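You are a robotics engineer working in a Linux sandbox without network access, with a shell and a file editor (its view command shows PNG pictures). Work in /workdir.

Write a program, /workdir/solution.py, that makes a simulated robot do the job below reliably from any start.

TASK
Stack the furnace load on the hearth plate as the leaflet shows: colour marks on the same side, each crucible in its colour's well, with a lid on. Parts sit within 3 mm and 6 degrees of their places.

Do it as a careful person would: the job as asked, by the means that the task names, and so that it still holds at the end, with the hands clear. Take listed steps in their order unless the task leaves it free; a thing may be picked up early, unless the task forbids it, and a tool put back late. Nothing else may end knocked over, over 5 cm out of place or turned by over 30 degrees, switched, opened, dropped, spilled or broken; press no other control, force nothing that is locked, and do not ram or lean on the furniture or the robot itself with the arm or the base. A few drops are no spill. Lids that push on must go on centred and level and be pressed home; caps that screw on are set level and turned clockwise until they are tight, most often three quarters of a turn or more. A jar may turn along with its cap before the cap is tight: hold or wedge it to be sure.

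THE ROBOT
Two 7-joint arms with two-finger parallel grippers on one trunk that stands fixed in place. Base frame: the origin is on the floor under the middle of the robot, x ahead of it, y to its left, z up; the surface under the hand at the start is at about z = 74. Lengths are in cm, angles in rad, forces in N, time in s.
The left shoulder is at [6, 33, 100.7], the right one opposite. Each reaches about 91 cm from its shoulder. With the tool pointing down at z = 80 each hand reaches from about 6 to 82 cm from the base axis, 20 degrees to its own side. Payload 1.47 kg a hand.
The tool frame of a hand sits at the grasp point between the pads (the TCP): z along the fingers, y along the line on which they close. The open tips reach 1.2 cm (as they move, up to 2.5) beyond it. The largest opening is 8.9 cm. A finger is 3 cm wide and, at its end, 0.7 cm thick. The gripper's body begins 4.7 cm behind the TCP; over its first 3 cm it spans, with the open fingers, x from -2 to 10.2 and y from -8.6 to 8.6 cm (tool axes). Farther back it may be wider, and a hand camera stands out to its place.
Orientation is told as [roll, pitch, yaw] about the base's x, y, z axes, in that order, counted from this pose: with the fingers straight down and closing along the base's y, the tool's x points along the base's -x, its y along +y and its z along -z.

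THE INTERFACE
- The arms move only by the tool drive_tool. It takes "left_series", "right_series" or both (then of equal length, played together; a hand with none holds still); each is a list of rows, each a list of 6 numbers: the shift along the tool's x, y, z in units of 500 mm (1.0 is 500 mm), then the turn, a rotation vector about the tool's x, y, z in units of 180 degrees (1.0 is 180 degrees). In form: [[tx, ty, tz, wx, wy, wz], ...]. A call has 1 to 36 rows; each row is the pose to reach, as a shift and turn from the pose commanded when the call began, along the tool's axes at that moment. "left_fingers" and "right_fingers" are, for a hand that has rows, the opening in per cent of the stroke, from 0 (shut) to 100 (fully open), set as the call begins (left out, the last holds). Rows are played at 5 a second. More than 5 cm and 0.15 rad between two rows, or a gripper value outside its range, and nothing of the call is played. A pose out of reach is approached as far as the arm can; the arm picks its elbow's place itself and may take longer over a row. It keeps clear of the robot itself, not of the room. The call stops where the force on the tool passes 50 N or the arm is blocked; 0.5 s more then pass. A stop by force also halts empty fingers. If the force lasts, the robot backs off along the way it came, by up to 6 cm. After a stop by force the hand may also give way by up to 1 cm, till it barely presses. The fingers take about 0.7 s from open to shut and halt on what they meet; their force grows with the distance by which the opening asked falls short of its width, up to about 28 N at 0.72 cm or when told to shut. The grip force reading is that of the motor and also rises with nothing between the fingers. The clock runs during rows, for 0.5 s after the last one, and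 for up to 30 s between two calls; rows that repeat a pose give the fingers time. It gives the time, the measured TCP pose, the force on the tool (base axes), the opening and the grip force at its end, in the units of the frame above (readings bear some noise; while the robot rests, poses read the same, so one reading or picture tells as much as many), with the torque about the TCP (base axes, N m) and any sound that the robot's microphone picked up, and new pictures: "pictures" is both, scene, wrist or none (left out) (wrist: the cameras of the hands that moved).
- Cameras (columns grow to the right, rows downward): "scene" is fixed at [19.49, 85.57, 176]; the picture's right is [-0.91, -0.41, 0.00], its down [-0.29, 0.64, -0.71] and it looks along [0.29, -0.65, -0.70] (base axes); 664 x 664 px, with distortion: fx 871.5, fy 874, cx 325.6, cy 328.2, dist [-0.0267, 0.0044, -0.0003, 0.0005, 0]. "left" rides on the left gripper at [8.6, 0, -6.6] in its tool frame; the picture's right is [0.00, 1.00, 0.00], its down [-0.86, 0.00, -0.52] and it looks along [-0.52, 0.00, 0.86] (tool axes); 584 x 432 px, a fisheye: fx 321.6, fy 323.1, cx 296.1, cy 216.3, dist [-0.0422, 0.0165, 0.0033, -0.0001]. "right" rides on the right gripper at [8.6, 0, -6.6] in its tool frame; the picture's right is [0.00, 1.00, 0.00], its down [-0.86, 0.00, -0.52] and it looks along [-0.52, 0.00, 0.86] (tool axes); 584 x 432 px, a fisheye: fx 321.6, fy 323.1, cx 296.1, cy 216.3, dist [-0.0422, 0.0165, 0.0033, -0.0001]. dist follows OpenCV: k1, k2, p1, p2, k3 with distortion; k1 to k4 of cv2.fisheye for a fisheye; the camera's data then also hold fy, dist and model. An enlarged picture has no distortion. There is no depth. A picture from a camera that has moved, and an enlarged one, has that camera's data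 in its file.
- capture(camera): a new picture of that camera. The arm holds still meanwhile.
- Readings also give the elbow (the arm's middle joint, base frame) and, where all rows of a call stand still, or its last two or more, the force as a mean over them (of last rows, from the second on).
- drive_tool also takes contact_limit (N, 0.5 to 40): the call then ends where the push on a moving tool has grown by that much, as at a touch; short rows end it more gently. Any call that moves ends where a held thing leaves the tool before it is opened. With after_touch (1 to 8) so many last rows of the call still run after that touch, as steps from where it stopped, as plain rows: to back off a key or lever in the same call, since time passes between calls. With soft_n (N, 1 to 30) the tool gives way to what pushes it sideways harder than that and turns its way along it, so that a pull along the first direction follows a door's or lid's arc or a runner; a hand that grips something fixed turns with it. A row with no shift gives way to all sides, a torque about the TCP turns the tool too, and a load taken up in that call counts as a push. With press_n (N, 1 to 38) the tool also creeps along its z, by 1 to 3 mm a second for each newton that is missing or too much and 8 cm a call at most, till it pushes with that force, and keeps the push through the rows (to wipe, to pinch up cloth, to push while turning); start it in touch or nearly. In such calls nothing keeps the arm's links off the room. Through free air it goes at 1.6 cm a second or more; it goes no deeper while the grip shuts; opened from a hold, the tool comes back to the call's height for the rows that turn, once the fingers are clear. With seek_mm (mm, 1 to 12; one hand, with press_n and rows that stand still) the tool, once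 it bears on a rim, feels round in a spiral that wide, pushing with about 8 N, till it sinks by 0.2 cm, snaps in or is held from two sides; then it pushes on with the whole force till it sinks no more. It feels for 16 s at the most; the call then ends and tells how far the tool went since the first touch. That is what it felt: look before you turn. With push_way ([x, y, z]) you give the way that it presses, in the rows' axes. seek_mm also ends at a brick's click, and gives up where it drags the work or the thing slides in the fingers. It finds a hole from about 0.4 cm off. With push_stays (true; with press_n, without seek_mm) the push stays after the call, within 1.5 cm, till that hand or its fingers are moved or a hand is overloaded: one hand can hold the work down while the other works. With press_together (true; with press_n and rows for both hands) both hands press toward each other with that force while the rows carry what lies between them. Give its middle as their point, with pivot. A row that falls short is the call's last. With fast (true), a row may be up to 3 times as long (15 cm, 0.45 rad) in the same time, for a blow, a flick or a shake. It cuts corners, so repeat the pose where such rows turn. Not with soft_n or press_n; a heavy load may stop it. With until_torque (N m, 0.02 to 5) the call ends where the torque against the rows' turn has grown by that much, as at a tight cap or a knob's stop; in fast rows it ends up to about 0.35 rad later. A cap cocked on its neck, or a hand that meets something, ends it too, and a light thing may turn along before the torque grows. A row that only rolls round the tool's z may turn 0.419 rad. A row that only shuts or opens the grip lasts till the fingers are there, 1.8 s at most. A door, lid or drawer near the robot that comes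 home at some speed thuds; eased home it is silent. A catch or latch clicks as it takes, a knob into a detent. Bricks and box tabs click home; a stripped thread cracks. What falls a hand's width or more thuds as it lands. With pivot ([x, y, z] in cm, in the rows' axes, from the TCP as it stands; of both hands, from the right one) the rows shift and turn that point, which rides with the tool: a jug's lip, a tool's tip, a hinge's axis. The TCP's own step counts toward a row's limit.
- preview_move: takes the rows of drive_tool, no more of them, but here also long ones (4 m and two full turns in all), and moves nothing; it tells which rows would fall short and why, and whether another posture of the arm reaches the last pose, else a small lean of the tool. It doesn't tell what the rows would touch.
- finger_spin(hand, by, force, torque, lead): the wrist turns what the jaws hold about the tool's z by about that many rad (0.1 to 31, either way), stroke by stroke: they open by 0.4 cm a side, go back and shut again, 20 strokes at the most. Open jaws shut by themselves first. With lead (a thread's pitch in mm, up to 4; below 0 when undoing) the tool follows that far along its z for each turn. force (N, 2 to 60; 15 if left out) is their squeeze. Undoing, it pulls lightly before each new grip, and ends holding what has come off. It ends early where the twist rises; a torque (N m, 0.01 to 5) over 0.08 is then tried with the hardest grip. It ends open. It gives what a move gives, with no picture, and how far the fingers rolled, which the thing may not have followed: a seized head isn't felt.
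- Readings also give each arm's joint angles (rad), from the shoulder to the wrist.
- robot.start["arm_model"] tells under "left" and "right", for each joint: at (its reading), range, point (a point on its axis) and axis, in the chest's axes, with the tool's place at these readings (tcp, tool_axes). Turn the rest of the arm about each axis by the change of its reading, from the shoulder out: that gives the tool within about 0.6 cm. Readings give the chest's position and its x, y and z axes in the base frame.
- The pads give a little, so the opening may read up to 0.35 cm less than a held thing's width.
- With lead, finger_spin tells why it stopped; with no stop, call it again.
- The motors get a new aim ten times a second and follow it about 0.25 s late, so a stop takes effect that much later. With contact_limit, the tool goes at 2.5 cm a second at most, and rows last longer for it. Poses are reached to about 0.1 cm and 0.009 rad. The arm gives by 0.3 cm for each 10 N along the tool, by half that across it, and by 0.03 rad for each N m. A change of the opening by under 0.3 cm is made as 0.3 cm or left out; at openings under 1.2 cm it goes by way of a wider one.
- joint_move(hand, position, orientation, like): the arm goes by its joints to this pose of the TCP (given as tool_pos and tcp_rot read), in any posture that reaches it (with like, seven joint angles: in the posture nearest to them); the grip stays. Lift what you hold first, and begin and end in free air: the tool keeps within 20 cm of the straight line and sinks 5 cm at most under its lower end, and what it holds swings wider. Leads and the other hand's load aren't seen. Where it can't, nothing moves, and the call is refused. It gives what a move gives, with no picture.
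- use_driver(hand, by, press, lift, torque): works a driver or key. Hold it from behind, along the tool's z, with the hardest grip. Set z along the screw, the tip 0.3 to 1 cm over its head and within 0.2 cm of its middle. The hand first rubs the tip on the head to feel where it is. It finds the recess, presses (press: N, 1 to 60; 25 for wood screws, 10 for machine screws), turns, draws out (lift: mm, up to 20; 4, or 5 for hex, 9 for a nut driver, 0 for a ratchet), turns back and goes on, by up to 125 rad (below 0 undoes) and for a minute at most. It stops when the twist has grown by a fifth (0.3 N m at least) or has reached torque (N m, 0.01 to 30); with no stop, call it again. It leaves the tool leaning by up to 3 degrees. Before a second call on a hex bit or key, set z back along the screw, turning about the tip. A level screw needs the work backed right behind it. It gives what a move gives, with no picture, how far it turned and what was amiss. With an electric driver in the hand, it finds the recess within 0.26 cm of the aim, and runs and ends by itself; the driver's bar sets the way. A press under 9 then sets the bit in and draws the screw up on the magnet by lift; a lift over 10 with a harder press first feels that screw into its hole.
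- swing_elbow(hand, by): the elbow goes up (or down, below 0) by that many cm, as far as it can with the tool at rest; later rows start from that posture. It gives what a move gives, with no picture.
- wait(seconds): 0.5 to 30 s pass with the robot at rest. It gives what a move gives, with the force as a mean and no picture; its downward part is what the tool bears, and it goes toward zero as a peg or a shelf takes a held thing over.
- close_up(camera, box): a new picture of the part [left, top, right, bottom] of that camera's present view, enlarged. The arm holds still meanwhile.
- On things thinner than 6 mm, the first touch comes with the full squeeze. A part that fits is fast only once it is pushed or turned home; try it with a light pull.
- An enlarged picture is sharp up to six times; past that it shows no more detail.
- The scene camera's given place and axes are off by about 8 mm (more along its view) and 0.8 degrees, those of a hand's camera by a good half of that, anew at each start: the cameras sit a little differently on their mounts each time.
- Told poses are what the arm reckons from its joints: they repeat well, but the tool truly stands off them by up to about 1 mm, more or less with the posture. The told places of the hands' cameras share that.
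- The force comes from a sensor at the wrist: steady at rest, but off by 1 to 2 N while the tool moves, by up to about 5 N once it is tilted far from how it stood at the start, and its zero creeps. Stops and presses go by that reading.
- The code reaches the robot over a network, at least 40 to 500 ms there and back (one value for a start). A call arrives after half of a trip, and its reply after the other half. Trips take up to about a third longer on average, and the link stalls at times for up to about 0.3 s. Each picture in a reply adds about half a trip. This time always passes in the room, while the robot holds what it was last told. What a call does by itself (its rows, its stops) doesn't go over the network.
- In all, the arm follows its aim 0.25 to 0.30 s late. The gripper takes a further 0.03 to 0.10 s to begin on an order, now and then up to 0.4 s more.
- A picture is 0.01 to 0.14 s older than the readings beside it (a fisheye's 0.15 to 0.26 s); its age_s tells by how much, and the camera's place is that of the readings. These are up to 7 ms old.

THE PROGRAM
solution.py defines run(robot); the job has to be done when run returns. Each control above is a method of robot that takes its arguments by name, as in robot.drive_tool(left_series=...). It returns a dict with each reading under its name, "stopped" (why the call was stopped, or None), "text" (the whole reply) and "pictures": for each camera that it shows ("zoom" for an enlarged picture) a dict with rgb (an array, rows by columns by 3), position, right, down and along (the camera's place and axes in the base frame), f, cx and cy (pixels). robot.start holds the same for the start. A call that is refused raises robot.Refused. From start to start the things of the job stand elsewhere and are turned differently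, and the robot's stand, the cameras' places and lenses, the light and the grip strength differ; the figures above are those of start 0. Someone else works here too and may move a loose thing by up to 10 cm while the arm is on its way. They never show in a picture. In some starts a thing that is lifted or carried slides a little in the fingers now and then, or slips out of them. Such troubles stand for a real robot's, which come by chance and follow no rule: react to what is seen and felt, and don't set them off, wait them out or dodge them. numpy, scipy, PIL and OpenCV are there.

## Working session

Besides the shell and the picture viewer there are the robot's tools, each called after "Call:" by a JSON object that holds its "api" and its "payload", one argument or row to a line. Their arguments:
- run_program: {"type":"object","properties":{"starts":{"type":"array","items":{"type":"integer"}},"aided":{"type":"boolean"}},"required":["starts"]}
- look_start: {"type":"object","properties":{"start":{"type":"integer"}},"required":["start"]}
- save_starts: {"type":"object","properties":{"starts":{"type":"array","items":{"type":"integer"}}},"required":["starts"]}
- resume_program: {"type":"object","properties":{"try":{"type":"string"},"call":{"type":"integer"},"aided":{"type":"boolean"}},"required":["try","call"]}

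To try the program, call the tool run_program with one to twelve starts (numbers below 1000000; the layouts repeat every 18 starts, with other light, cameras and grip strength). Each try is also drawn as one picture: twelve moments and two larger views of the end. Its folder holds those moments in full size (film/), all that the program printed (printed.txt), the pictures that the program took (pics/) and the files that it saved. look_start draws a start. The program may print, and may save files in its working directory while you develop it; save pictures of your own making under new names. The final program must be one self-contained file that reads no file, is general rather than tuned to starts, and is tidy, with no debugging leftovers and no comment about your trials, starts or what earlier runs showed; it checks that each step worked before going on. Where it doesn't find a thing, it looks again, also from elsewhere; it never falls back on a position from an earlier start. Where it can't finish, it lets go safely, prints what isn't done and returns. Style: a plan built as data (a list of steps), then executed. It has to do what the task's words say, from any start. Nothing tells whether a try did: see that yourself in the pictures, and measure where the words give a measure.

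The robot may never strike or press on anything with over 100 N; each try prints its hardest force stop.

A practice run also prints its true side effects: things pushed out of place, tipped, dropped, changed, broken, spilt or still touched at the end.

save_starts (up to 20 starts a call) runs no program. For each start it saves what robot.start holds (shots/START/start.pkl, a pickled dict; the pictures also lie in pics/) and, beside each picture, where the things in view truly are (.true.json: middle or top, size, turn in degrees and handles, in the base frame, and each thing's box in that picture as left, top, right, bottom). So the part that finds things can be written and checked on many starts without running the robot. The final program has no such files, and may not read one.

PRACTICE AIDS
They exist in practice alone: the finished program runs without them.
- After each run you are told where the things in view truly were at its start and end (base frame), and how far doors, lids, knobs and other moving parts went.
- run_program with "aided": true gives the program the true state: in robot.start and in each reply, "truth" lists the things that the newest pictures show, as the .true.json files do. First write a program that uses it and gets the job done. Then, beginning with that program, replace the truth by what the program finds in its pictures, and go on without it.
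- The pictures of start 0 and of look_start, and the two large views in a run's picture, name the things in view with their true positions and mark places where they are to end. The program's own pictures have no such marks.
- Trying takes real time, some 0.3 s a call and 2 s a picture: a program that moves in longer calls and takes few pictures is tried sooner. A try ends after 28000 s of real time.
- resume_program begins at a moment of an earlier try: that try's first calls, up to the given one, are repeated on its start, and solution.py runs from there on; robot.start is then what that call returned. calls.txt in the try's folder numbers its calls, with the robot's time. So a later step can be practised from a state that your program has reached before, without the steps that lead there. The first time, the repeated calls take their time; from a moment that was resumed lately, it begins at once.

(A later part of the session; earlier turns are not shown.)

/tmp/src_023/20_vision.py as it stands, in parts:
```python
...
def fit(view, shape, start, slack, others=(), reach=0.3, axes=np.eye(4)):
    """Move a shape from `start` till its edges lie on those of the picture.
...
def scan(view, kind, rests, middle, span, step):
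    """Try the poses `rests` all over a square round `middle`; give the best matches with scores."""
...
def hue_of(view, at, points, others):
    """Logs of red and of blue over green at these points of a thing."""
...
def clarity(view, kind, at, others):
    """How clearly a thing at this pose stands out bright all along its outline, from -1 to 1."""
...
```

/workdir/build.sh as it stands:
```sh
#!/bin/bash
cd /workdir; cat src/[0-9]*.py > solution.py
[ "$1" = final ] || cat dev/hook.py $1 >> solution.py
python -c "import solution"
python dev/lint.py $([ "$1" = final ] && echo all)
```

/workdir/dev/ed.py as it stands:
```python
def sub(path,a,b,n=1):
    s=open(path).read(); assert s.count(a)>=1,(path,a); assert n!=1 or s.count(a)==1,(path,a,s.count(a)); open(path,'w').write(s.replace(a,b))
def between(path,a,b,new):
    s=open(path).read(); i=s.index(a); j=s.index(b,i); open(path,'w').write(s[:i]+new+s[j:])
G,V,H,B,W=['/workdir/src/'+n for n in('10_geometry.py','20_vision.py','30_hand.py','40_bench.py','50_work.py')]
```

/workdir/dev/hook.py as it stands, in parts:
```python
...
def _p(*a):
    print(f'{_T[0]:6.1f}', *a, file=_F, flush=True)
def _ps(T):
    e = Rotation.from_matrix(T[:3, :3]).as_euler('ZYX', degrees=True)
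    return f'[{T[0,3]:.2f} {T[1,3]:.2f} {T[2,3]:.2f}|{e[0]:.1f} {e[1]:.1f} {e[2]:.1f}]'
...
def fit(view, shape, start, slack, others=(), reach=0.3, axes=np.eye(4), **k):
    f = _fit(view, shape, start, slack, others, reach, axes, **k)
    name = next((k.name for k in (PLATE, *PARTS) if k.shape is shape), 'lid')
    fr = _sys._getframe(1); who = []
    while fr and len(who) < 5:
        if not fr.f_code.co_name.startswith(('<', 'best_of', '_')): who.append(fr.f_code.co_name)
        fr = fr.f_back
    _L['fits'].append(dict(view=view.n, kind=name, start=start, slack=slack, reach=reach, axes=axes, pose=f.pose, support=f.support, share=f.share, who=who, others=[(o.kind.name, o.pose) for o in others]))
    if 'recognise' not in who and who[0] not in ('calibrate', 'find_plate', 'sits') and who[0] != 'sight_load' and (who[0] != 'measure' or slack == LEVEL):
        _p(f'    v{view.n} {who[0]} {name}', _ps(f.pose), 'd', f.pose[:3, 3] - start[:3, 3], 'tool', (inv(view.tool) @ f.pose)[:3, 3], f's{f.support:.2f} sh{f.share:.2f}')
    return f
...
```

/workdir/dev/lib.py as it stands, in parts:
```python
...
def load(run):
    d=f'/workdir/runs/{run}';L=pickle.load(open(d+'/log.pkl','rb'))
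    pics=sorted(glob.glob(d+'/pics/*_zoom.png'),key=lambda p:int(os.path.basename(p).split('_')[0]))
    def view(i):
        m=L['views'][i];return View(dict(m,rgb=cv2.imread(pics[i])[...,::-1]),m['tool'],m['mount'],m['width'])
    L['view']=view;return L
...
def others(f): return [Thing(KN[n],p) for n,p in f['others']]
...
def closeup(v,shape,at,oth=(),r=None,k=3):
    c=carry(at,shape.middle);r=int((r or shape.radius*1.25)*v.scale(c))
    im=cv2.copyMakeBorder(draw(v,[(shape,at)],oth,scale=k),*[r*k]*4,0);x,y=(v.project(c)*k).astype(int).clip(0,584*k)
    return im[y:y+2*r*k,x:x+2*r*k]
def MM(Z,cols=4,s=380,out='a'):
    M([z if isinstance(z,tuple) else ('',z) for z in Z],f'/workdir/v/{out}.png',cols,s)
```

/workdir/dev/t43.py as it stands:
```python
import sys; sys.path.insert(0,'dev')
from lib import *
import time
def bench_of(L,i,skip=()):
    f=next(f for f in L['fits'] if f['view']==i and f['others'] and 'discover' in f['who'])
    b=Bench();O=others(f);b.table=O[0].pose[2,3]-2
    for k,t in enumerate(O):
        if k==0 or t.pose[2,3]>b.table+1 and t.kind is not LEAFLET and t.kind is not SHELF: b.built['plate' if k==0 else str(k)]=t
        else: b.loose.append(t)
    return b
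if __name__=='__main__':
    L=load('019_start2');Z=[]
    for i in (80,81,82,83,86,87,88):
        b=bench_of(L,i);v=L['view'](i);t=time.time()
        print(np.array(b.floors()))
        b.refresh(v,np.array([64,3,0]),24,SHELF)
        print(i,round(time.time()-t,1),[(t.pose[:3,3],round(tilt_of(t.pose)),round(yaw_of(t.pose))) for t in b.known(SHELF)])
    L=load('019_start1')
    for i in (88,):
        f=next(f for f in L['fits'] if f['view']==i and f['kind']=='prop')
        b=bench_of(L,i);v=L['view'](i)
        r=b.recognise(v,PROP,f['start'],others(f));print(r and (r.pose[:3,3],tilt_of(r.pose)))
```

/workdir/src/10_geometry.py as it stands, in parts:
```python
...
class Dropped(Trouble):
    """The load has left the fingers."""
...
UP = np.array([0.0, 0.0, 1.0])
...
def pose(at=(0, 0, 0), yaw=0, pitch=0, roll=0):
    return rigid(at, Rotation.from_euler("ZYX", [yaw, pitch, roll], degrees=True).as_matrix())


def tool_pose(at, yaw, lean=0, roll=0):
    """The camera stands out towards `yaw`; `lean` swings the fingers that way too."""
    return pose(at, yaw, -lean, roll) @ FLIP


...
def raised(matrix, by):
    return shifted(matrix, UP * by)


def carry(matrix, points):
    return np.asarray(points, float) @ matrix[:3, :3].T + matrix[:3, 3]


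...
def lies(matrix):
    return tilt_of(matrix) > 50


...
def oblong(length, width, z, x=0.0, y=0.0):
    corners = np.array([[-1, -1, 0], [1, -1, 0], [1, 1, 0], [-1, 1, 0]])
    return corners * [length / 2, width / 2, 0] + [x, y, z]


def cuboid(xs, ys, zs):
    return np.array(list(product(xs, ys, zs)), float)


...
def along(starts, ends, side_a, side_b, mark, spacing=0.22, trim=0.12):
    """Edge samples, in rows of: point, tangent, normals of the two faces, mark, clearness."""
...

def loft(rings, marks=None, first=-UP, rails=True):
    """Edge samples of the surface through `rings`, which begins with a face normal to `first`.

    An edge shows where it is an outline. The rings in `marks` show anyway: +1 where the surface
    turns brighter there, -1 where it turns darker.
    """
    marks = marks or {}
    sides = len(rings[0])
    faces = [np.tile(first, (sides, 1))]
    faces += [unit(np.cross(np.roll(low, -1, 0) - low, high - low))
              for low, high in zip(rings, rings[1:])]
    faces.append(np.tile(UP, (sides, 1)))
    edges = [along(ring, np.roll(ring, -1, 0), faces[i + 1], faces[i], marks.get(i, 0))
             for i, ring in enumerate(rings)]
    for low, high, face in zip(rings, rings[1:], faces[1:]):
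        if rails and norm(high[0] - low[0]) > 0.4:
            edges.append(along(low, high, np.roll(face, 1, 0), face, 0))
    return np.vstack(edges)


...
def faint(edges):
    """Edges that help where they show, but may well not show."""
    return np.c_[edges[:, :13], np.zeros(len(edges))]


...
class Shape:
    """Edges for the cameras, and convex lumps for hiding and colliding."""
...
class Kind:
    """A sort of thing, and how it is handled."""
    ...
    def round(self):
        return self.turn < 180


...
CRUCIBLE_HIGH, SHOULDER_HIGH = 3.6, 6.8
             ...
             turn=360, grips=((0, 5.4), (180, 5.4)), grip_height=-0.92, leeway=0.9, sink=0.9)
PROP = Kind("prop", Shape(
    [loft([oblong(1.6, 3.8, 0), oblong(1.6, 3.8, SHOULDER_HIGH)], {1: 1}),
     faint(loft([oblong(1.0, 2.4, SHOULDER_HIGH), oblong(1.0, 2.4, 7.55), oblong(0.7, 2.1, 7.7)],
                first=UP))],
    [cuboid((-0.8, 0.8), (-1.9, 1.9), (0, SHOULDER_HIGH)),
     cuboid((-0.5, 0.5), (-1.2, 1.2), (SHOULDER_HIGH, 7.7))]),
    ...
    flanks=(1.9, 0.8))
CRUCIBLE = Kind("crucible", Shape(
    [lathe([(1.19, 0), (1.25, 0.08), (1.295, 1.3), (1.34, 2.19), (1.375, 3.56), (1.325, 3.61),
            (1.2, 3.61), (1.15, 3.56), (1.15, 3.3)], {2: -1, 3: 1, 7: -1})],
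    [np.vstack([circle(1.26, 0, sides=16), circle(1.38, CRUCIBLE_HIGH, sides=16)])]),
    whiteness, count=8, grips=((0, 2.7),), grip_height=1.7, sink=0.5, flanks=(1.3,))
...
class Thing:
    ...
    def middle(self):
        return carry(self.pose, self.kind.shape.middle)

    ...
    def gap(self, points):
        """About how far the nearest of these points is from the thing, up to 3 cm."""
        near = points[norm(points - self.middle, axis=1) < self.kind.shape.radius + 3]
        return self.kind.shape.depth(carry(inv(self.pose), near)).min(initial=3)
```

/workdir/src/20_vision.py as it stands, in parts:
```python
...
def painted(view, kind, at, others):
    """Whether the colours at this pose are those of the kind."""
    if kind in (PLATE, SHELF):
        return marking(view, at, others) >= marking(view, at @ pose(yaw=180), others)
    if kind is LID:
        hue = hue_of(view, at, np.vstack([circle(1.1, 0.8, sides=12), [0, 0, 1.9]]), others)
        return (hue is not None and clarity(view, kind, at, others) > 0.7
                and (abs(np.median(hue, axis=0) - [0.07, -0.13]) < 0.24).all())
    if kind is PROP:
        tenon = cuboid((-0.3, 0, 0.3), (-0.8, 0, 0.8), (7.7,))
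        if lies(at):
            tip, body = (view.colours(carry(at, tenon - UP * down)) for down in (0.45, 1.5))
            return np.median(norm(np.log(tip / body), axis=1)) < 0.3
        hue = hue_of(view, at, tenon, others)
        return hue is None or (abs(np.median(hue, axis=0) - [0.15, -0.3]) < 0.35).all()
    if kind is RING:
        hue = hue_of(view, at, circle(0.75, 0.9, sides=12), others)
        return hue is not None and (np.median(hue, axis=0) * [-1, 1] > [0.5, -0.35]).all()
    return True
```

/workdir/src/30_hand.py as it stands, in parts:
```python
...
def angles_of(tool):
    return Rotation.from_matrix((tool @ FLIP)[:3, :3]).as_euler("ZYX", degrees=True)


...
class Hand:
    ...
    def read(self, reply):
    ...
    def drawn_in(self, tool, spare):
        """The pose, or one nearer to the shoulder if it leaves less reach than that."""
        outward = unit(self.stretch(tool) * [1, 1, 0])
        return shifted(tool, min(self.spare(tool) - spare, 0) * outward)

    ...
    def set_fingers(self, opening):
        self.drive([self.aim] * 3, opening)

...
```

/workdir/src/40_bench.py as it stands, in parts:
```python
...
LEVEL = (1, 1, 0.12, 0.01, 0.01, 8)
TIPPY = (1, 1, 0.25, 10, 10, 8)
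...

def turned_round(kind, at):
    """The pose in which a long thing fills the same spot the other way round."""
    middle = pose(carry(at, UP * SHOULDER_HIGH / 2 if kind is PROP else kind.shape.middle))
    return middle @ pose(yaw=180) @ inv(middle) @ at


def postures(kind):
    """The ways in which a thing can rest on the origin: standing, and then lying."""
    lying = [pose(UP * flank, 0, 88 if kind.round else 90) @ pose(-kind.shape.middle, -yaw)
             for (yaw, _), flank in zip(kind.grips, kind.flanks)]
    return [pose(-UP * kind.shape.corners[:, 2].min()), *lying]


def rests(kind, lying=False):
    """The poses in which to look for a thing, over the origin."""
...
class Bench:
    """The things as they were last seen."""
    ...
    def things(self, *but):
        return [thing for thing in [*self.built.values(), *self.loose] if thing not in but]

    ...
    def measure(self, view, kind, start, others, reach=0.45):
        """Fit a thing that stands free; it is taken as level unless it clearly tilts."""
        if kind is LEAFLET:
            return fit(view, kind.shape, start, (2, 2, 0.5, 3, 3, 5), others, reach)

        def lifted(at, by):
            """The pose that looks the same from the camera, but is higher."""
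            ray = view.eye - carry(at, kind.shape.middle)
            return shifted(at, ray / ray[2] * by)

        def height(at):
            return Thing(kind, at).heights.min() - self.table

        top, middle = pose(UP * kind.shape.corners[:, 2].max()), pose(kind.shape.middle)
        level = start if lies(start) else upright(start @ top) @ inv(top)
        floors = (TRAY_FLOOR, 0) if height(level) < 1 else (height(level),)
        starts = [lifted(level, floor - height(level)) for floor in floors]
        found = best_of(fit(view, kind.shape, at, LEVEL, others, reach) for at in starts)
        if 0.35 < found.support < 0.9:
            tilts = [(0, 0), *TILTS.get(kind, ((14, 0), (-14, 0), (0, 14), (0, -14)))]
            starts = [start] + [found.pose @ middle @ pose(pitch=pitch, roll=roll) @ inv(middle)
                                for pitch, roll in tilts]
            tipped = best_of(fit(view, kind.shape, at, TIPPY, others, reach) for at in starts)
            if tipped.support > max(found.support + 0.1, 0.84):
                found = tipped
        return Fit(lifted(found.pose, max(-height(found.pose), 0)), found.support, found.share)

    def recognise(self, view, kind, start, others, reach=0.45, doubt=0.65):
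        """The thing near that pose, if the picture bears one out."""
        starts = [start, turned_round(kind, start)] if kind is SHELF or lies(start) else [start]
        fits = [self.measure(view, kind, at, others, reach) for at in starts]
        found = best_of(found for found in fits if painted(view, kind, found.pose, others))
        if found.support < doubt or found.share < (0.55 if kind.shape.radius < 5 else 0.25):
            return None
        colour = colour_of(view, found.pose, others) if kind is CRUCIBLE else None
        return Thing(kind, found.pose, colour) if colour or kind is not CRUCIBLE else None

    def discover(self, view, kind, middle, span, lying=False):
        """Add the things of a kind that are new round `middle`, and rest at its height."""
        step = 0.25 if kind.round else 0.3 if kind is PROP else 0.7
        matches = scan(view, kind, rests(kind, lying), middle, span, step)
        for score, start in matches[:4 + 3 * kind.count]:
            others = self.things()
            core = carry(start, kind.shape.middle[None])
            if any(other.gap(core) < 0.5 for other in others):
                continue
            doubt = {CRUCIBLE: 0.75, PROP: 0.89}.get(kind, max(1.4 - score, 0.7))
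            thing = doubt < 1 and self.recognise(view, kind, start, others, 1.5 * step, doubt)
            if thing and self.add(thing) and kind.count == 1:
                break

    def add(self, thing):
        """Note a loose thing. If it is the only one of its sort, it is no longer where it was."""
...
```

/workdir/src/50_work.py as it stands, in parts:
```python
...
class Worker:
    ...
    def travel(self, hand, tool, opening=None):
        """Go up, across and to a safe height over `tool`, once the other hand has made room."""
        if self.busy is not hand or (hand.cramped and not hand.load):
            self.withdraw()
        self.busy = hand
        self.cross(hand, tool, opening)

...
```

```bash
cd /workdir; kill -- -$(cat /tmp/bash_jobs.1000/ac696d72b840/pid) 2>/dev/null; cat > dev/t54.py <<'E'
import sys; sys.path.insert(0,'dev')
from t43 import *
T={43:(75.1,31.3,76.5),6:(70.5,33.6,76.5),12:(80.4,24.6,77.2),16:(73.4,29.3,77)}
Z=[]
for s,i in((43,16),(43,26),(6,24),(6,26),(6,28),(12,16),(12,26),(16,16)):
    p=np.array(T[s]); L=load(f'024_start{s}'); b=bench_of(L,i); v=L['view'](i); t=time.time()
    b.loose=[x for x in b.loose if x.kind is not PROP]
    mid=v.eye+v.camera[:3,2]*(b.table-v.eye[2])/v.camera[2,2]+[4,0,0]
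    Mt=scan(v,PROP,rests(PROP,True),mid,24,.3); t1=time.time()-t
    print(s,i,round(t1,1),len(Mt))
    for k,(sc,st) in enumerate(Mt[:40]):
        core=carry(st,PROP.shape.middle[None]); d=norm(core-p); skip=any(o.gap(core)<.5 for o in b.things())
        if d<2.5 or (k<10 and not skip):
            r=b.recognise(v,PROP,st,b.things(),.45,.5)
            if r:
                f=fit(v,PROP.shape,r.pose,(.01,)*6,b.things(),reach=.05)
                if d<2.5 or f.support>.85:
                    print('   ',k,round(float(sc),2),'d',round(d,1),'->',round(norm(r.middle-p),1),'s',round(f.support,2),'cl',round(clarity(v,PROP,r.pose,b.things()),2),'edge' if abs(r.pose[2,0])<.5 else 'flat',skip,flush=True)
                    if len(Z)<18: Z.append((f'{s} v{i} {k}',closeup(v,PROP.shape,r.pose,b.things())))
            elif d<2.5: print('   ',k,round(float(sc),2),'d',round(d,1),'rejected')
MM(Z,6,250)
E
timeout 550 python dev/t54.py
```

```text
43 16 10.7 136
    0 0.89 d 1.2 rejected
43 26 9.4 138
    0 0.8 d 0.3 -> 0.5 s 0.88 cl 0.69 edge False
    3 0.64 d 2.4 rejected
    27 0.49 d 2.0 -> 1.2 s 0.54 cl 0.29 edge False
6 24 12.1 139
    0 0.87 d 0.8 -> 1.3 s 0.84 cl 0.84 edge False
6 26 12.0 220
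    2 0.57 d 1.3 -> 0.2 s 0.57 cl 0.59 edge False
6 28 12.5 131
    0 0.8 d 0.6 -> 0.6 s 0.83 cl 0.72 edge False
    1 0.74 d 15.3 -> 16.4 s 0.96 cl 0.86 edge False
12 16 11.5 145
    1 0.86 d 26.7 -> 27.0 s 0.87 cl 0.81 edge False
    2 0.85 d 1.3 -> 1.0 s 0.74 cl 0.91 edge False
    3 0.84 d 29.4 -> 27.3 s 0.88 cl 0.82 edge False
    4 0.83 d 24.3 -> 24.2 s 0.87 cl 0.79 edge False
    17 0.5 d 2.2 rejected
12 26 12.7 126
    2 0.65 d 1.6 -> 1.0 s 0.85 cl 0.69 edge False
16 16 12.9 154
    0 0.87 d 1.3 -> 1.4 s 0.97 cl 0.93 edge False
    2 0.74 d 22.7 -> 22.7 s 0.95 cl 0.84 edge False
    3 0.7 d 26.9 -> 26.9 s 0.91 cl 0.88 edge False
```

View /workdir/v/a.png

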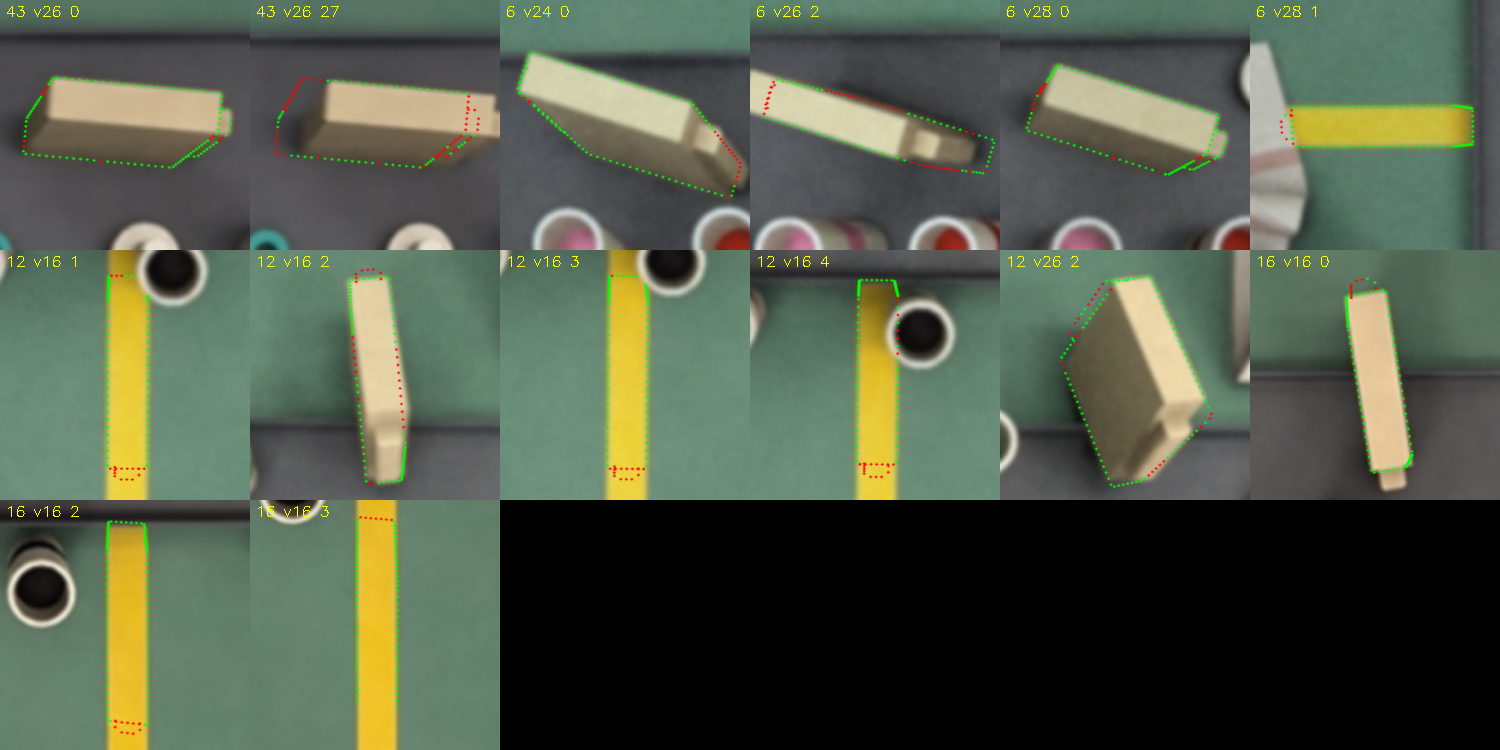

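```bash
cd /workdir; grep -n "rails" src/*.py; python - <<'E'
import sys; sys.path.insert(0,'dev')
from ed import *
sub(G,'def loft(rings, marks=None, first=-UP, rails=True):','def loft(rings, marks=None, first=-UP, creased=False):')
sub(G,'''    turns brighter there, -1 where it turns darker.
''','''    turns brighter there, -1 where it turns darker. So do the edges between rings, if `creased`.
''')
sub(G,'''        if rails and norm(high[0] - low[0]) > 0.4:
            edges.append(along(low, high, np.roll(face, 1, 0), face, 0))
''','''        if norm(high[0] - low[0]) > 0.4:
            edges.append(along(low, high, np.roll(face, 1, 0), face, creased))
''')
between(G,'PROP = Kind("prop"','CRUCIBLE = Kind(','''POST = [oblong(1.6, 3.8, 0), oblong(1.6, 3.8, SHOULDER_HIGH)]
TENON = [oblong(1.0, 2.4, SHOULDER_HIGH), oblong(1.0, 2.4, 7.55), oblong(0.7, 2.1, 7.7)]
PROP_LUMPS = [np.vstack(POST), cuboid((-0.5, 0.5), (-1.2, 1.2), (SHOULDER_HIGH, 7.7))]
PROP = Kind("prop", Shape([loft(POST, {1: 1}), faint(loft(TENON, first=UP))], PROP_LUMPS), redness,
            count=2, turn=180, grips=((90, 1.6), (0, 3.8)), grip_height=4.4, sink=0.8,
            flanks=(1.9, 0.8))
# On a prop that lies, the tenon stands out and tells one end from the other.
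LYING_PROP = Shape([loft(POST, {0: 1, 1: 1}, creased=True), loft(TENON, first=UP)], PROP_LUMPS)
''')
between(V,'''        tenon = cuboid((-0.3, 0, 0.3)''','''        return hue is None or''','''        heights = (1, 3, 5) if lies(at) else (7.7,)
        hue = hue_of(view, at, cuboid((-0.3, 0, 0.3), (-0.8, 0, 0.8), heights), others)
''')
between(B,'def turned_round(','def postures(','''def turned_round(kind, at):
    """The poses in which a long thing fills about the same spot the other way round."""
    heights = (SHOULDER_HIGH / 2, SHOULDER_HIGH / 2 + 0.4) if kind is PROP else kind.shape.middle[2:]
    middles = [pose(carry(at, UP * height)) for height in heights]
    return [middle @ pose(yaw=180) @ inv(middle) @ at for middle in middles]


''')
sub(B,'''[start, turned_round(kind, start)]''','''[start, *turned_round(kind, start)]''')
sub(B,'''        top, middle = pose(UP * kind.shape.corners[:, 2].max()), pose(kind.shape.middle)
''','''        shape = LYING_PROP if kind is PROP and lies(start) else kind.shape
        top, middle = pose(UP * shape.corners[:, 2].max()), pose(shape.middle)
''')
sub(B,'fit(view, kind.shape, at, LEVEL','fit(view, shape, at, LEVEL')
sub(B,'fit(view, kind.shape, at, TIPPY','fit(view, shape, at, TIPPY')
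s=open('dev/hook.py').read()
s=s.replace("if k.shape is shape), 'lid')","if k.shape is shape), 'prop' if shape is LYING_PROP else 'lid')")
open('dev/hook.py','w').write(s)
E
./build.sh final
grep -n "prop([-0-9.,]*t[89][0-9])" runs/0{18,19,20,21,22}_*/out.txt | cut -c1-150 | head -20
sed -i 's/f=fit(v,PROP.shape,r.pose/f=fit(v,LYING_PROP,r.pose/; s/closeup(v,PROP.shape/closeup(v,LYING_PROP/; s/f.support>.85/f.support>.75/' dev/t54.py; timeout 500 python dev/t54.py
```

```text
src/10_geometry.py:126:def loft(rings, marks=None, first=-UP, rails=True):
src/10_geometry.py:141:        if rails and norm(high[0] - low[0]) > 0.4:
unused ['self', 'thing']
unused members []
long [859]
runs/019_start1/out.txt:75: 338.1   v27 refresh gone new prop(75.4,22.4,t90)
runs/019_start2/out.txt:42: 167.3   v16 refresh gone new prop(66.3,30.9,t90)
runs/019_start3/out.txt:46: 144.9   v16 refresh gone yellow(63.7,-36.3,t13) new yellow(63.0,-35.8,t0) prop(69.1,-32.4,t90)
runs/022_start1/out.txt:69: 237.6   v25 refresh gone new prop(55.4,-19.7,t90)
43 16 14.0 136
    0 0.89 d 1.2 -> 0.4 s 0.99 cl 0.88 edge False
43 26 14.2 138
    0 0.8 d 0.3 -> 0.5 s 0.88 cl 0.68 edge False
    3 0.64 d 2.4 rejected
    27 0.49 d 2.0 -> 2.1 s 0.53 cl 0.36 edge False
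6 24 14.9 139
    0 0.87 d 0.8 -> 0.5 s 0.95 cl 0.56 edge False
6 26 14.1 220
    2 0.57 d 1.3 -> 0.6 s 0.55 cl 0.56 edge False
6 28 15.9 131
    0 0.8 d 0.6 -> 0.1 s 0.83 cl 0.66 edge False
12 16 15.2 145
    2 0.85 d 1.3 -> 1.1 s 0.68 cl 0.83 edge False
    17 0.5 d 2.2 rejected
12 26 10.4 126
    2 0.65 d 1.6 -> 0.0 s 0.89 cl 0.59 edge False
16 16 10.2 154
    0 0.87 d 1.3 -> 0.2 s 1.0 cl 0.63 edge Falsegrep: runs/018_*/out.txt: No such file or directory
```

View /workdir/v/a.png

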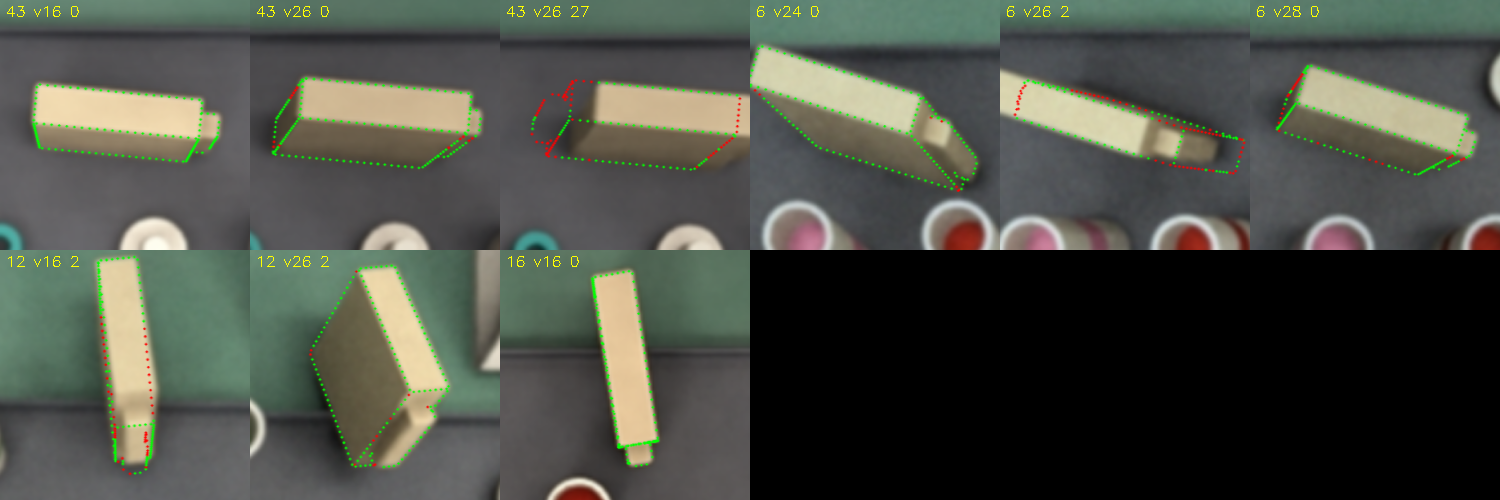

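```bash
cd /workdir; python - <<'E'
import sys; sys.path.insert(0,'dev')
from ed import *
sub(B,'''            doubt = {CRUCIBLE: 0.75, PROP: 0.89}.get(kind, max(1.4 - score, 0.7))
''','''            doubt = {CRUCIBLE: 0.75, PROP: 0.89 - 0.08 * lying}.get(kind, max(1.4 - score, 0.7))
''')
sub(B,'''    heights = (SHOULDER_HIGH / 2, SHOULDER_HIGH / 2 + 0.4) if kind is PROP else kind.shape.middle[2:]
    middles = [pose(carry(at, UP * height)) for height in heights]
''','''    middles = [pose(carry(at, kind.shape.middle - UP * lower))
               for lower in ((0, 0.45) if kind is PROP else (0,))]
''')
E
cat > dev/t55.py <<'E'
import sys; sys.path.insert(0,'dev')
from t43 import *
Z=[]
for run,i,p in(('019_start1',27,(75.4,22.4)),('019_start2',16,(66.3,30.9)),('019_start3',16,(69.1,-32.4)),('022_start1',25,(55.4,-19.7)),('024_start6',24,(70.4,15.4))):
    L=load(run)
    for k in range(i,i+8):
        F=[f for f in L['fits'] if f['view']==k and f['kind']=='prop' and lies(f['pose']) and norm(f['pose'][:2,3]-p)<9]
        if not F or len([z for z in Z if z[0].startswith(run)])>=4: continue
        f=max(F,key=lambda f:f['support']); v=L['view'](k); b=Bench(); b.table=74.2; O=others(f)
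        r=b.recognise(v,PROP,f['pose'],O,.45,.3)
        if r is None: print(run,k,'rejected'); continue
        g=fit(v,LYING_PROP,r.pose,(.01,)*6,O,reach=.05)
        print(run,k,r.middle.round(1),r.pose[:3,2].round(1),round(g.support,2),round(g.share,2),'old',round(f['support'],2),flush=True)
        Z.append((f'{run} v{k}',closeup(v,LYING_PROP,r.pose,O)))
MM(Z,6,250)
E
timeout 500 python dev/t55.py
```

```text
019_start1 27 [73.5 25.6 75.5] [-0.5  0.9 -0. ] 0.86 1.0 old 0.97
019_start1 28 [73.3 25.4 75.8] [-0.5  0.9 -0.1] 0.96 1.0 old 0.96
019_start1 29 [73.3 25.4 75.9] [-0.5  0.9 -0. ] 0.89 1.0 old 0.87
019_start1 30 [73.3 25.4 75.9] [-0.5  0.9 -0.1] 0.89 1.0 old 0.88
019_start2 16 [64.7 34.4 75.4] [-0.4  0.9  0. ] 1.0 1.0 old 1.0
019_start2 22 [64.8 34.5 75.7] [-0.4  0.9  0.1] 0.78 1.0 old 1.0
019_start2 23 [64.8 34.5 75.4] [-0.4  0.9  0. ] 0.75 1.0 old 0.87
019_start3 16 [ 68.9 -36.3  75.4] [-0. -1.  0.] 0.97 1.0 old 1.0
019_start3 22 [ 68.8 -36.4  75.8] [-0.1 -1.   0.1] 0.98 1.0 old 1.0
019_start3 23 [ 68.8 -36.4  75.8] [-0.1 -1.   0.1] 0.91 1.0 old 0.96
022_start1 25 [ 55.8 -15.9  77. ] [ 0.1  1.  -0. ] 1.0 1.0 old 1.0
022_start1 26 [ 55.8 -15.8  76.9] [0.1 1.  0. ] 0.96 0.95 old 1.0
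022_start1 27 [ 55.8 -16.1  76.9] [0.1 1.  0. ] 0.89 0.86 old 0.92
022_start1 28 [ 55.8 -15.9  76.9] [0.1 1.  0. ] 0.92 1.0 old 1.0
024_start6 24 [70.2 12.5 77.3] [0. 1. 0.] 0.56 1.0 old 0.9
024_start6 25 [70.8 12.2 77.6] [0.  1.  0.3] 0.57 1.0 old 0.67
024_start6 26 [71.  13.3 76.1] [ 1.  -0.   0.3] 0.62 0.92 old 0.75
024_start6 27 [71.2 11.8 76. ] [ 0.1  1.  -0.2] 0.5 0.82 old 0.71
```

View /workdir/v/a.png

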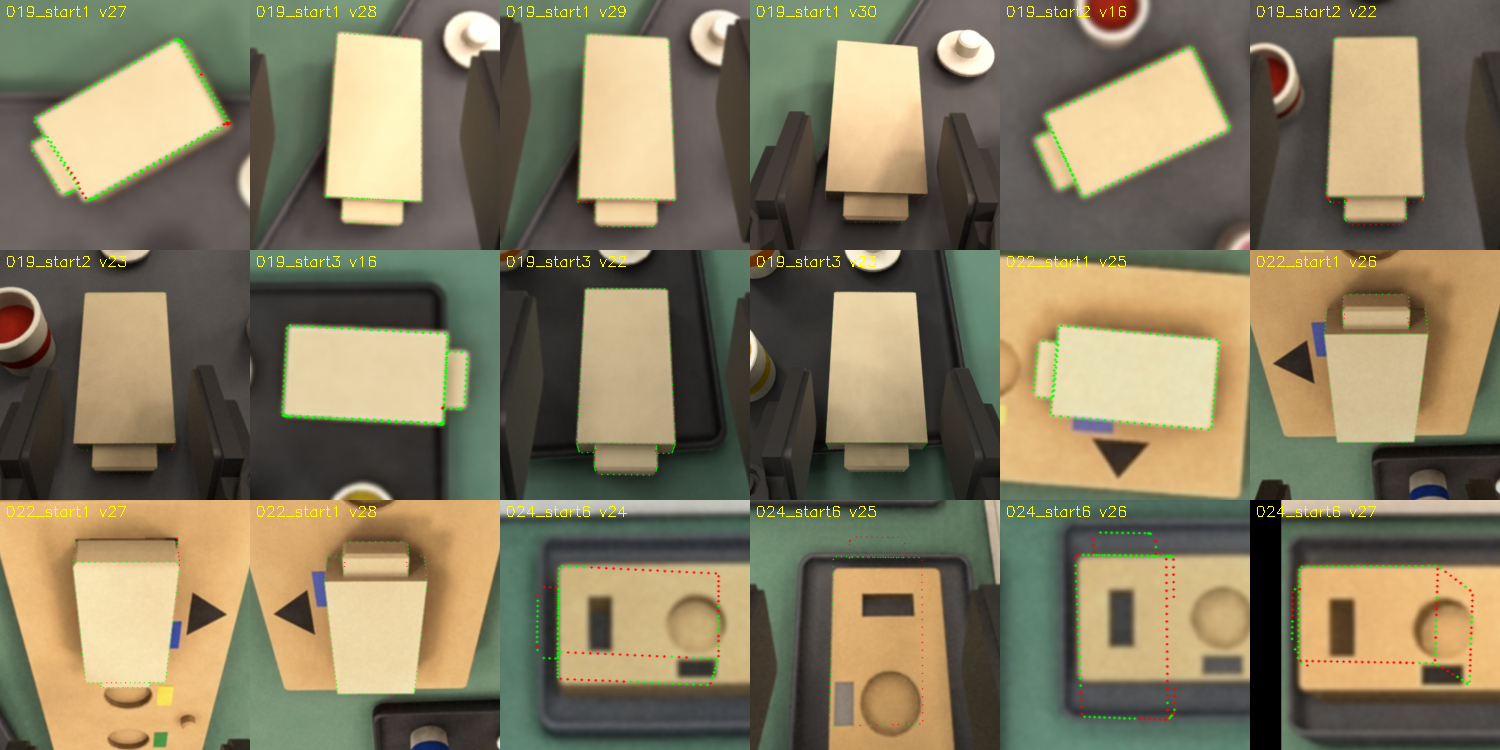

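```bash
cd /workdir; cat > dev/inj_drop.py <<'E'

# ======== fault injection: drop props and crucibles, tilted, at the top of the first lift
_inj = dict(rng=None, seen=set())
_mp = make_plan
def make_plan():
    plan = _mp()
    return [s for s in plan[:12] if s.name != 'firing ring'] + plan[-1:]
_lower = Worker.lower
def _drop(s, hand, place):
    rng = _inj['rng'] = _inj['rng'] or np.random.default_rng(int(abs(s.robot.start['left_tool_pos'][0]) * 1000))
    if place.name not in _inj['seen'] and place.name != 'second prop':
        _inj['seen'].add(place.name)
        yaw, pitch, roll = angles_of(hand.tool)
        a = rng.uniform(0, 7)
        at = hand.tool[:3, 3] + np.r_[rng.uniform(-2.5, 2.5, 2), 0]
        tool = hand.drawn_in(raised(tool_pose(at, yaw, 8 + 16 * np.cos(a), 18 * np.sin(a)), 11), 1)
        s.travel(hand, tool)
        _p('!! INJECT drop', place.name, _ps(hand.load.pose))
        hand.load = None; hand.set_fingers(6); hand.set_fingers(0)
        raise Dropped('injected')
    return _lower(s, hand, place)
Worker.lower = _drop
def _execute(self, plan):
    failures = Counter()
    while step := next((step for step in plan if step.name not in self.done), None):
        try:
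            getattr(self, step.action)(*step.arguments)
            self.done.add(step.name)
        except (Trouble, LookupError, self.robot.Refused) as trouble:
            failures[step.name] += 6 if isinstance(trouble, LookupError) else 1
            if failures[step.name] >= 6: print('LOST', step.name, trouble); _p('!! LOST', step.name); self.done.add(step.name)
Worker.execute = _execute
STATIONS = STATIONS[:5]
E
./build.sh final; ./build.sh dev/inj_drop.py
```

```text
unused ['self', 'thing']
unused members []
long []
```

Call:
{"api": "run_program", "payload": {
  "starts": [7,6,12,16]
}}

```text
start 7: the program ran to its end; ended at 840 s after 304 calls; force stops 0; side effects: none; picture: runs/025_start7/film.png
truly, at the start (base frame, cm): hearth plate middle [61.2, -4.6, 75.5], turned -86.0 degrees; kiln shelf middle [75.1, -2.2, 75.1], turned -85.0 degrees; kiln prop middle [73.6, 29.6, 78.4], turned -2.0 degrees; kiln prop middle [75.8, -36.9, 78.4], turned -90.0 degrees; firing ring middle [70.0, 36.9, 75.0], turned -90.0 degrees; red powder crucible middle [70.0, 24.3, 76.4], turned -90.0 degrees; crucible lid middle [64.1, 26.3, 75.5], turned 91.0 degrees; green powder crucible middle [58.7, 24.8, 76.0], turned 103.0 degrees; crucible lid middle [68.6, 18.1, 75.5], turned -171.0 degrees; yellow powder crucible middle [70.0, -36.9, 76.4], turned -90.0 degrees; crucible lid middle [69.8, 30.0, 75.5], turned -101.0 degrees; blue powder crucible middle [63.8, -24.1, 76.4], turned -90.0 degrees; crucible lid middle [76.2, 17.9, 75.5], turned -90.0 degrees; black powder crucible middle [65.0, 31.3, 76.4], turned -168.0 degrees; crucible lid middle [63.8, -36.9, 75.5], turned -90.0 degrees; pink powder crucible middle [58.7, 16.6, 76.0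], turned -114.0 degrees
truly, at the end (base frame, cm): hearth plate middle [61.2, -4.6, 75.5], turned -86.0 degrees; kiln shelf middle [75.1, -2.2, 75.1], turned -85.0 degrees; kiln prop middle [73.2, 24.3, 76.5], turned 1.0 degrees; kiln prop middle [60.4, 7.0, 79.2], turned -86.0 degrees; firing ring middle [70.0, 36.9, 75.0], turned -90.0 degrees; red powder crucible middle [60.7, 2.5, 77.5], turned -92.0 degrees; crucible lid middle [64.1, 26.3, 75.5], turned 91.0 degrees; green powder crucible middle [61.1, -2.3, 77.5], turned -55.0 degrees; crucible lid middle [68.6, 18.1, 75.5], turned -171.0 degrees; yellow powder crucible middle [61.5, -6.9, 77.5], turned -26.0 degrees; crucible lid middle [69.8, 30.0, 75.5], turned -101.0 degrees; blue powder crucible middle [61.8, -11.7, 77.5], turned -177.0 degrees; crucible lid middle [76.2, 17.9, 75.5], turned -90.0 degrees; black powder crucible middle [65.0, 31.3, 76.4], turned -168.0 degrees; crucible lid middle [63.8, -36.9, 75.5], turned -90.0 degrees; pink powder crucible middle [58.7, 16.6, 76.0], turned -114.0 degrees
LOST second prop the fingers met something on the way down

start 6: the program ran to its end; ended at 753 s after 288 calls; force stops 0; side effects: none; picture: runs/025_start6/film.png
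truly, at the start (base frame, cm): hearth plate middle [57.9, 0.7, 75.5], turned -84.0 degrees; kiln shelf middle [71.5, 2.0, 75.1], turned -90.0 degrees; kiln prop middle [69.4, 35.3, 78.4], turned -149.0 degrees; kiln prop middle [69.9, -32.7, 78.4], turned -89.0 degrees; firing ring middle [65.0, 41.9, 75.0], turned -90.0 degrees; red powder crucible middle [65.0, 29.3, 76.4], turned -90.0 degrees; crucible lid middle [60.0, 30.3, 75.5], turned -73.0 degrees; green powder crucible middle [53.2, 28.3, 76.0], turned -158.0 degrees; crucible lid middle [59.4, 23.1, 75.5], turned -164.0 degrees; yellow powder crucible middle [64.1, -32.8, 76.4], turned -89.0 degrees; crucible lid middle [72.9, 26.6, 75.5], turned -163.0 degrees; blue powder crucible middle [57.6, -20.1, 76.4], turned -89.0 degrees; crucible lid middle [65.4, 23.5, 75.5], turned 75.0 degrees; black powder crucible middle [53.7, 33.8, 76.0], turned 126.0 degrees; crucible lid middle [57.9, -32.9, 75.5], turned -89.0 degrees; pink powder crucible middle [65.0, 35.7, 76.4], turned -90.0 degrees
truly, at the end (base frame, cm): hearth plate middle [57.9, 0.7, 75.5], turned -84.0 degrees; kiln shelf middle [71.5, 2.0, 75.1], turned -90.0 degrees; kiln prop middle [59.1, -10.8, 79.2], turned 96.0 degrees; kiln prop middle [56.7, 12.2, 79.2], turned -84.0 degrees; red powder crucible middle [57.1, 7.8, 77.5], turned -57.0 degrees; crucible lid middle [60.0, 30.3, 75.5], turned -73.0 degrees; green powder crucible middle [57.7, 3.0, 77.5], turned 116.0 degrees; crucible lid middle [59.4, 23.1, 75.5], turned -164.0 degrees; yellow powder crucible middle [58.2, -1.7, 77.5], turned -5.0 degrees; crucible lid middle [72.9, 26.6, 75.5], turned -163.0 degrees; blue powder crucible middle [58.7, -6.4, 77.5], turned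 7.0 degrees; crucible lid middle [65.4, 23.5, 75.5], turned 76.0 degrees; black powder crucible middle [53.7, 33.8, 76.0], turned 126.0 degrees; crucible lid middle [57.9, -32.9, 75.5], turned -89.0 degrees; pink powder crucible middle [65.0, 35.7, 76.4], turned -90.0 degrees; crucible lid middle [63.8, -20.0, 75.5], turned -89.0 degrees

start 12: the program ran to its end; ended at 860 s after 304 calls; force stops 0; side effects: none; picture: runs/025_start12/film.png
truly, at the start (base frame, cm): hearth plate middle [63.8, -1.8, 75.5], turned -88.0 degrees; kiln shelf middle [76.5, -3.0, 75.1], turned -90.0 degrees; kiln prop middle [76.1, 24.1, 78.4], turned -163.0 degrees; kiln prop middle [75.5, -37.2, 78.4], turned -94.0 degrees; firing ring middle [70.0, 36.9, 75.0], turned -90.0 degrees; red powder crucible middle [58.6, 30.6, 76.0], turned 157.0 degrees; crucible lid middle [68.8, 24.8, 75.5], turned 55.0 degrees; green powder crucible middle [77.6, 31.3, 76.4], turned -116.0 degrees; crucible lid middle [70.0, 17.9, 75.5], turned -90.0 degrees; yellow powder crucible middle [69.7, -36.9, 76.4], turned -94.0 degrees; crucible lid middle [65.3, 19.0, 75.5], turned 80.0 degrees; blue powder crucible middle [64.3, -23.7, 76.4], turned -94.0 degrees; crucible lid middle [76.0, 16.1, 75.6], turned -94.0 degrees; black powder crucible middle [58.4, 22.3, 76.0], turned -129.0 degrees; crucible lid middle [63.5, -36.4, 75.5], turned -94.0 degrees; pink powder crucible middle [68.2, 30.6, 76.4], turned -107.0 degrees
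truly, at the end (base frame, cm): hearth plate middle [63.8, -1.8, 75.5], turned -88.0 degrees; kiln shelf middle [76.5, -3.0, 75.1], turned -90.0 degrees; kiln prop middle [71.6, 25.8, 75.4], turned 58.0 degrees; kiln prop middle [63.4, 9.9, 79.2], turned -88.0 degrees; firing ring middle [70.0, 36.9, 75.0], turned -90.0 degrees; red powder crucible middle [63.5, 5.4, 77.5], turned 125.0 degrees; crucible lid middle [66.5, 24.4, 75.7], turned 151.0 degrees; green powder crucible middle [63.7, 0.6, 77.5], turned 97.0 degrees; crucible lid middle [70.0, 17.9, 75.5], turned -90.0 degrees; yellow powder crucible middle [63.9, -4.1, 77.5], turned -37.0 degrees; crucible lid middle [65.3, 19.0, 75.5], turned 80.0 degrees; blue powder crucible middle [64.0, -8.9, 77.5], turned -39.0 degrees; crucible lid middle [76.0, 16.1, 75.6], turned -94.0 degrees; black powder crucible middle [58.4, 22.3, 76.0], turned -129.0 degrees; crucible lid middle [63.5, -36.4, 75.5], turned -94.0 degrees; pink powder crucible middle [68.2, 30.6, 76.4], turned -107.0 degrees
LOST second prop the fingers met something on the way down

start 16: the program ran to its end; ended at 1123 s after 328 calls; force stops 0; side effects: none; picture: runs/025_start16/film.png
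truly, at the start (base frame, cm): hearth plate middle [56.7, -4.6, 75.5], turned -89.0 degrees; kiln shelf middle [69.3, -3.6, 75.1], turned -94.0 degrees; kiln prop middle [73.5, 30.4, 78.4], turned 0.0 degrees; kiln prop middle [70.9, -37.4, 78.4], turned -87.0 degrees; firing ring middle [65.0, 36.9, 75.0], turned -90.0 degrees; red powder crucible middle [73.3, 24.1, 76.4], turned 128.0 degrees; crucible lid middle [58.8, 24.3, 75.5], turned -90.0 degrees; green powder crucible middle [58.8, 30.7, 76.4], turned -90.0 degrees; crucible lid middle [65.2, 16.2, 75.6], turned 71.0 degrees; yellow powder crucible middle [65.1, -37.7, 76.4], turned -87.0 degrees; crucible lid middle [53.8, 16.2, 75.3], turned -67.0 degrees; blue powder crucible middle [58.2, -25.3, 76.4], turned -87.0 degrees; crucible lid middle [73.5, 18.5, 75.6], turned 129.0 degrees; black powder crucible middle [53.2, 28.2, 76.0], turned -179.0 degrees; crucible lid middle [58.9, -38.1, 75.5], turned -87.0 degrees; pink powder crucible middle [63.5, 29.0, 76.4], turned 1.0 degrees
truly, at the end (base frame, cm): hearth plate middle [56.7, -4.6, 75.5], turned -89.0 degrees; kiln shelf middle [69.3, -3.6, 75.1], turned -94.0 degrees; kiln prop middle [67.5, 33.0, 75.4], turned 175.0 degrees; kiln prop middle [56.6, 7.0, 79.2], turned -89.0 degrees; firing ring middle [64.1, 37.0, 75.0], turned -90.0 degrees; red powder crucible middle [56.7, 2.6, 77.5], turned -29.0 degrees; crucible lid middle [58.3, 23.2, 75.5], turned -94.0 degrees; green powder crucible middle [55.7, 26.4, 75.9], turned -4.0 degrees; crucible lid middle [64.2, 16.3, 75.6], turned 71.0 degrees; yellow powder crucible middle [65.2, -35.8, 75.9], turned -3.0 degrees; crucible lid middle [52.7, 16.3, 75.3], turned -66.0 degrees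; blue powder crucible middle [56.9, -11.8, 77.5], turned -85.0 degrees; crucible lid middle [72.4, 18.5, 75.6], turned 129.0 degrees; black powder crucible middle [52.7, 28.3, 76.0], turned -173.0 degrees; crucible lid middle [58.9, -38.1, 75.5], turned -87.0 degrees; pink powder crucible middle [62.4, 29.0, 76.4], turned 2.0 degrees
LOST second prop no hand can reach the part
LOST green crucible the fingers do not get round the part
LOST yellow crucible the part is not between the fingers
```

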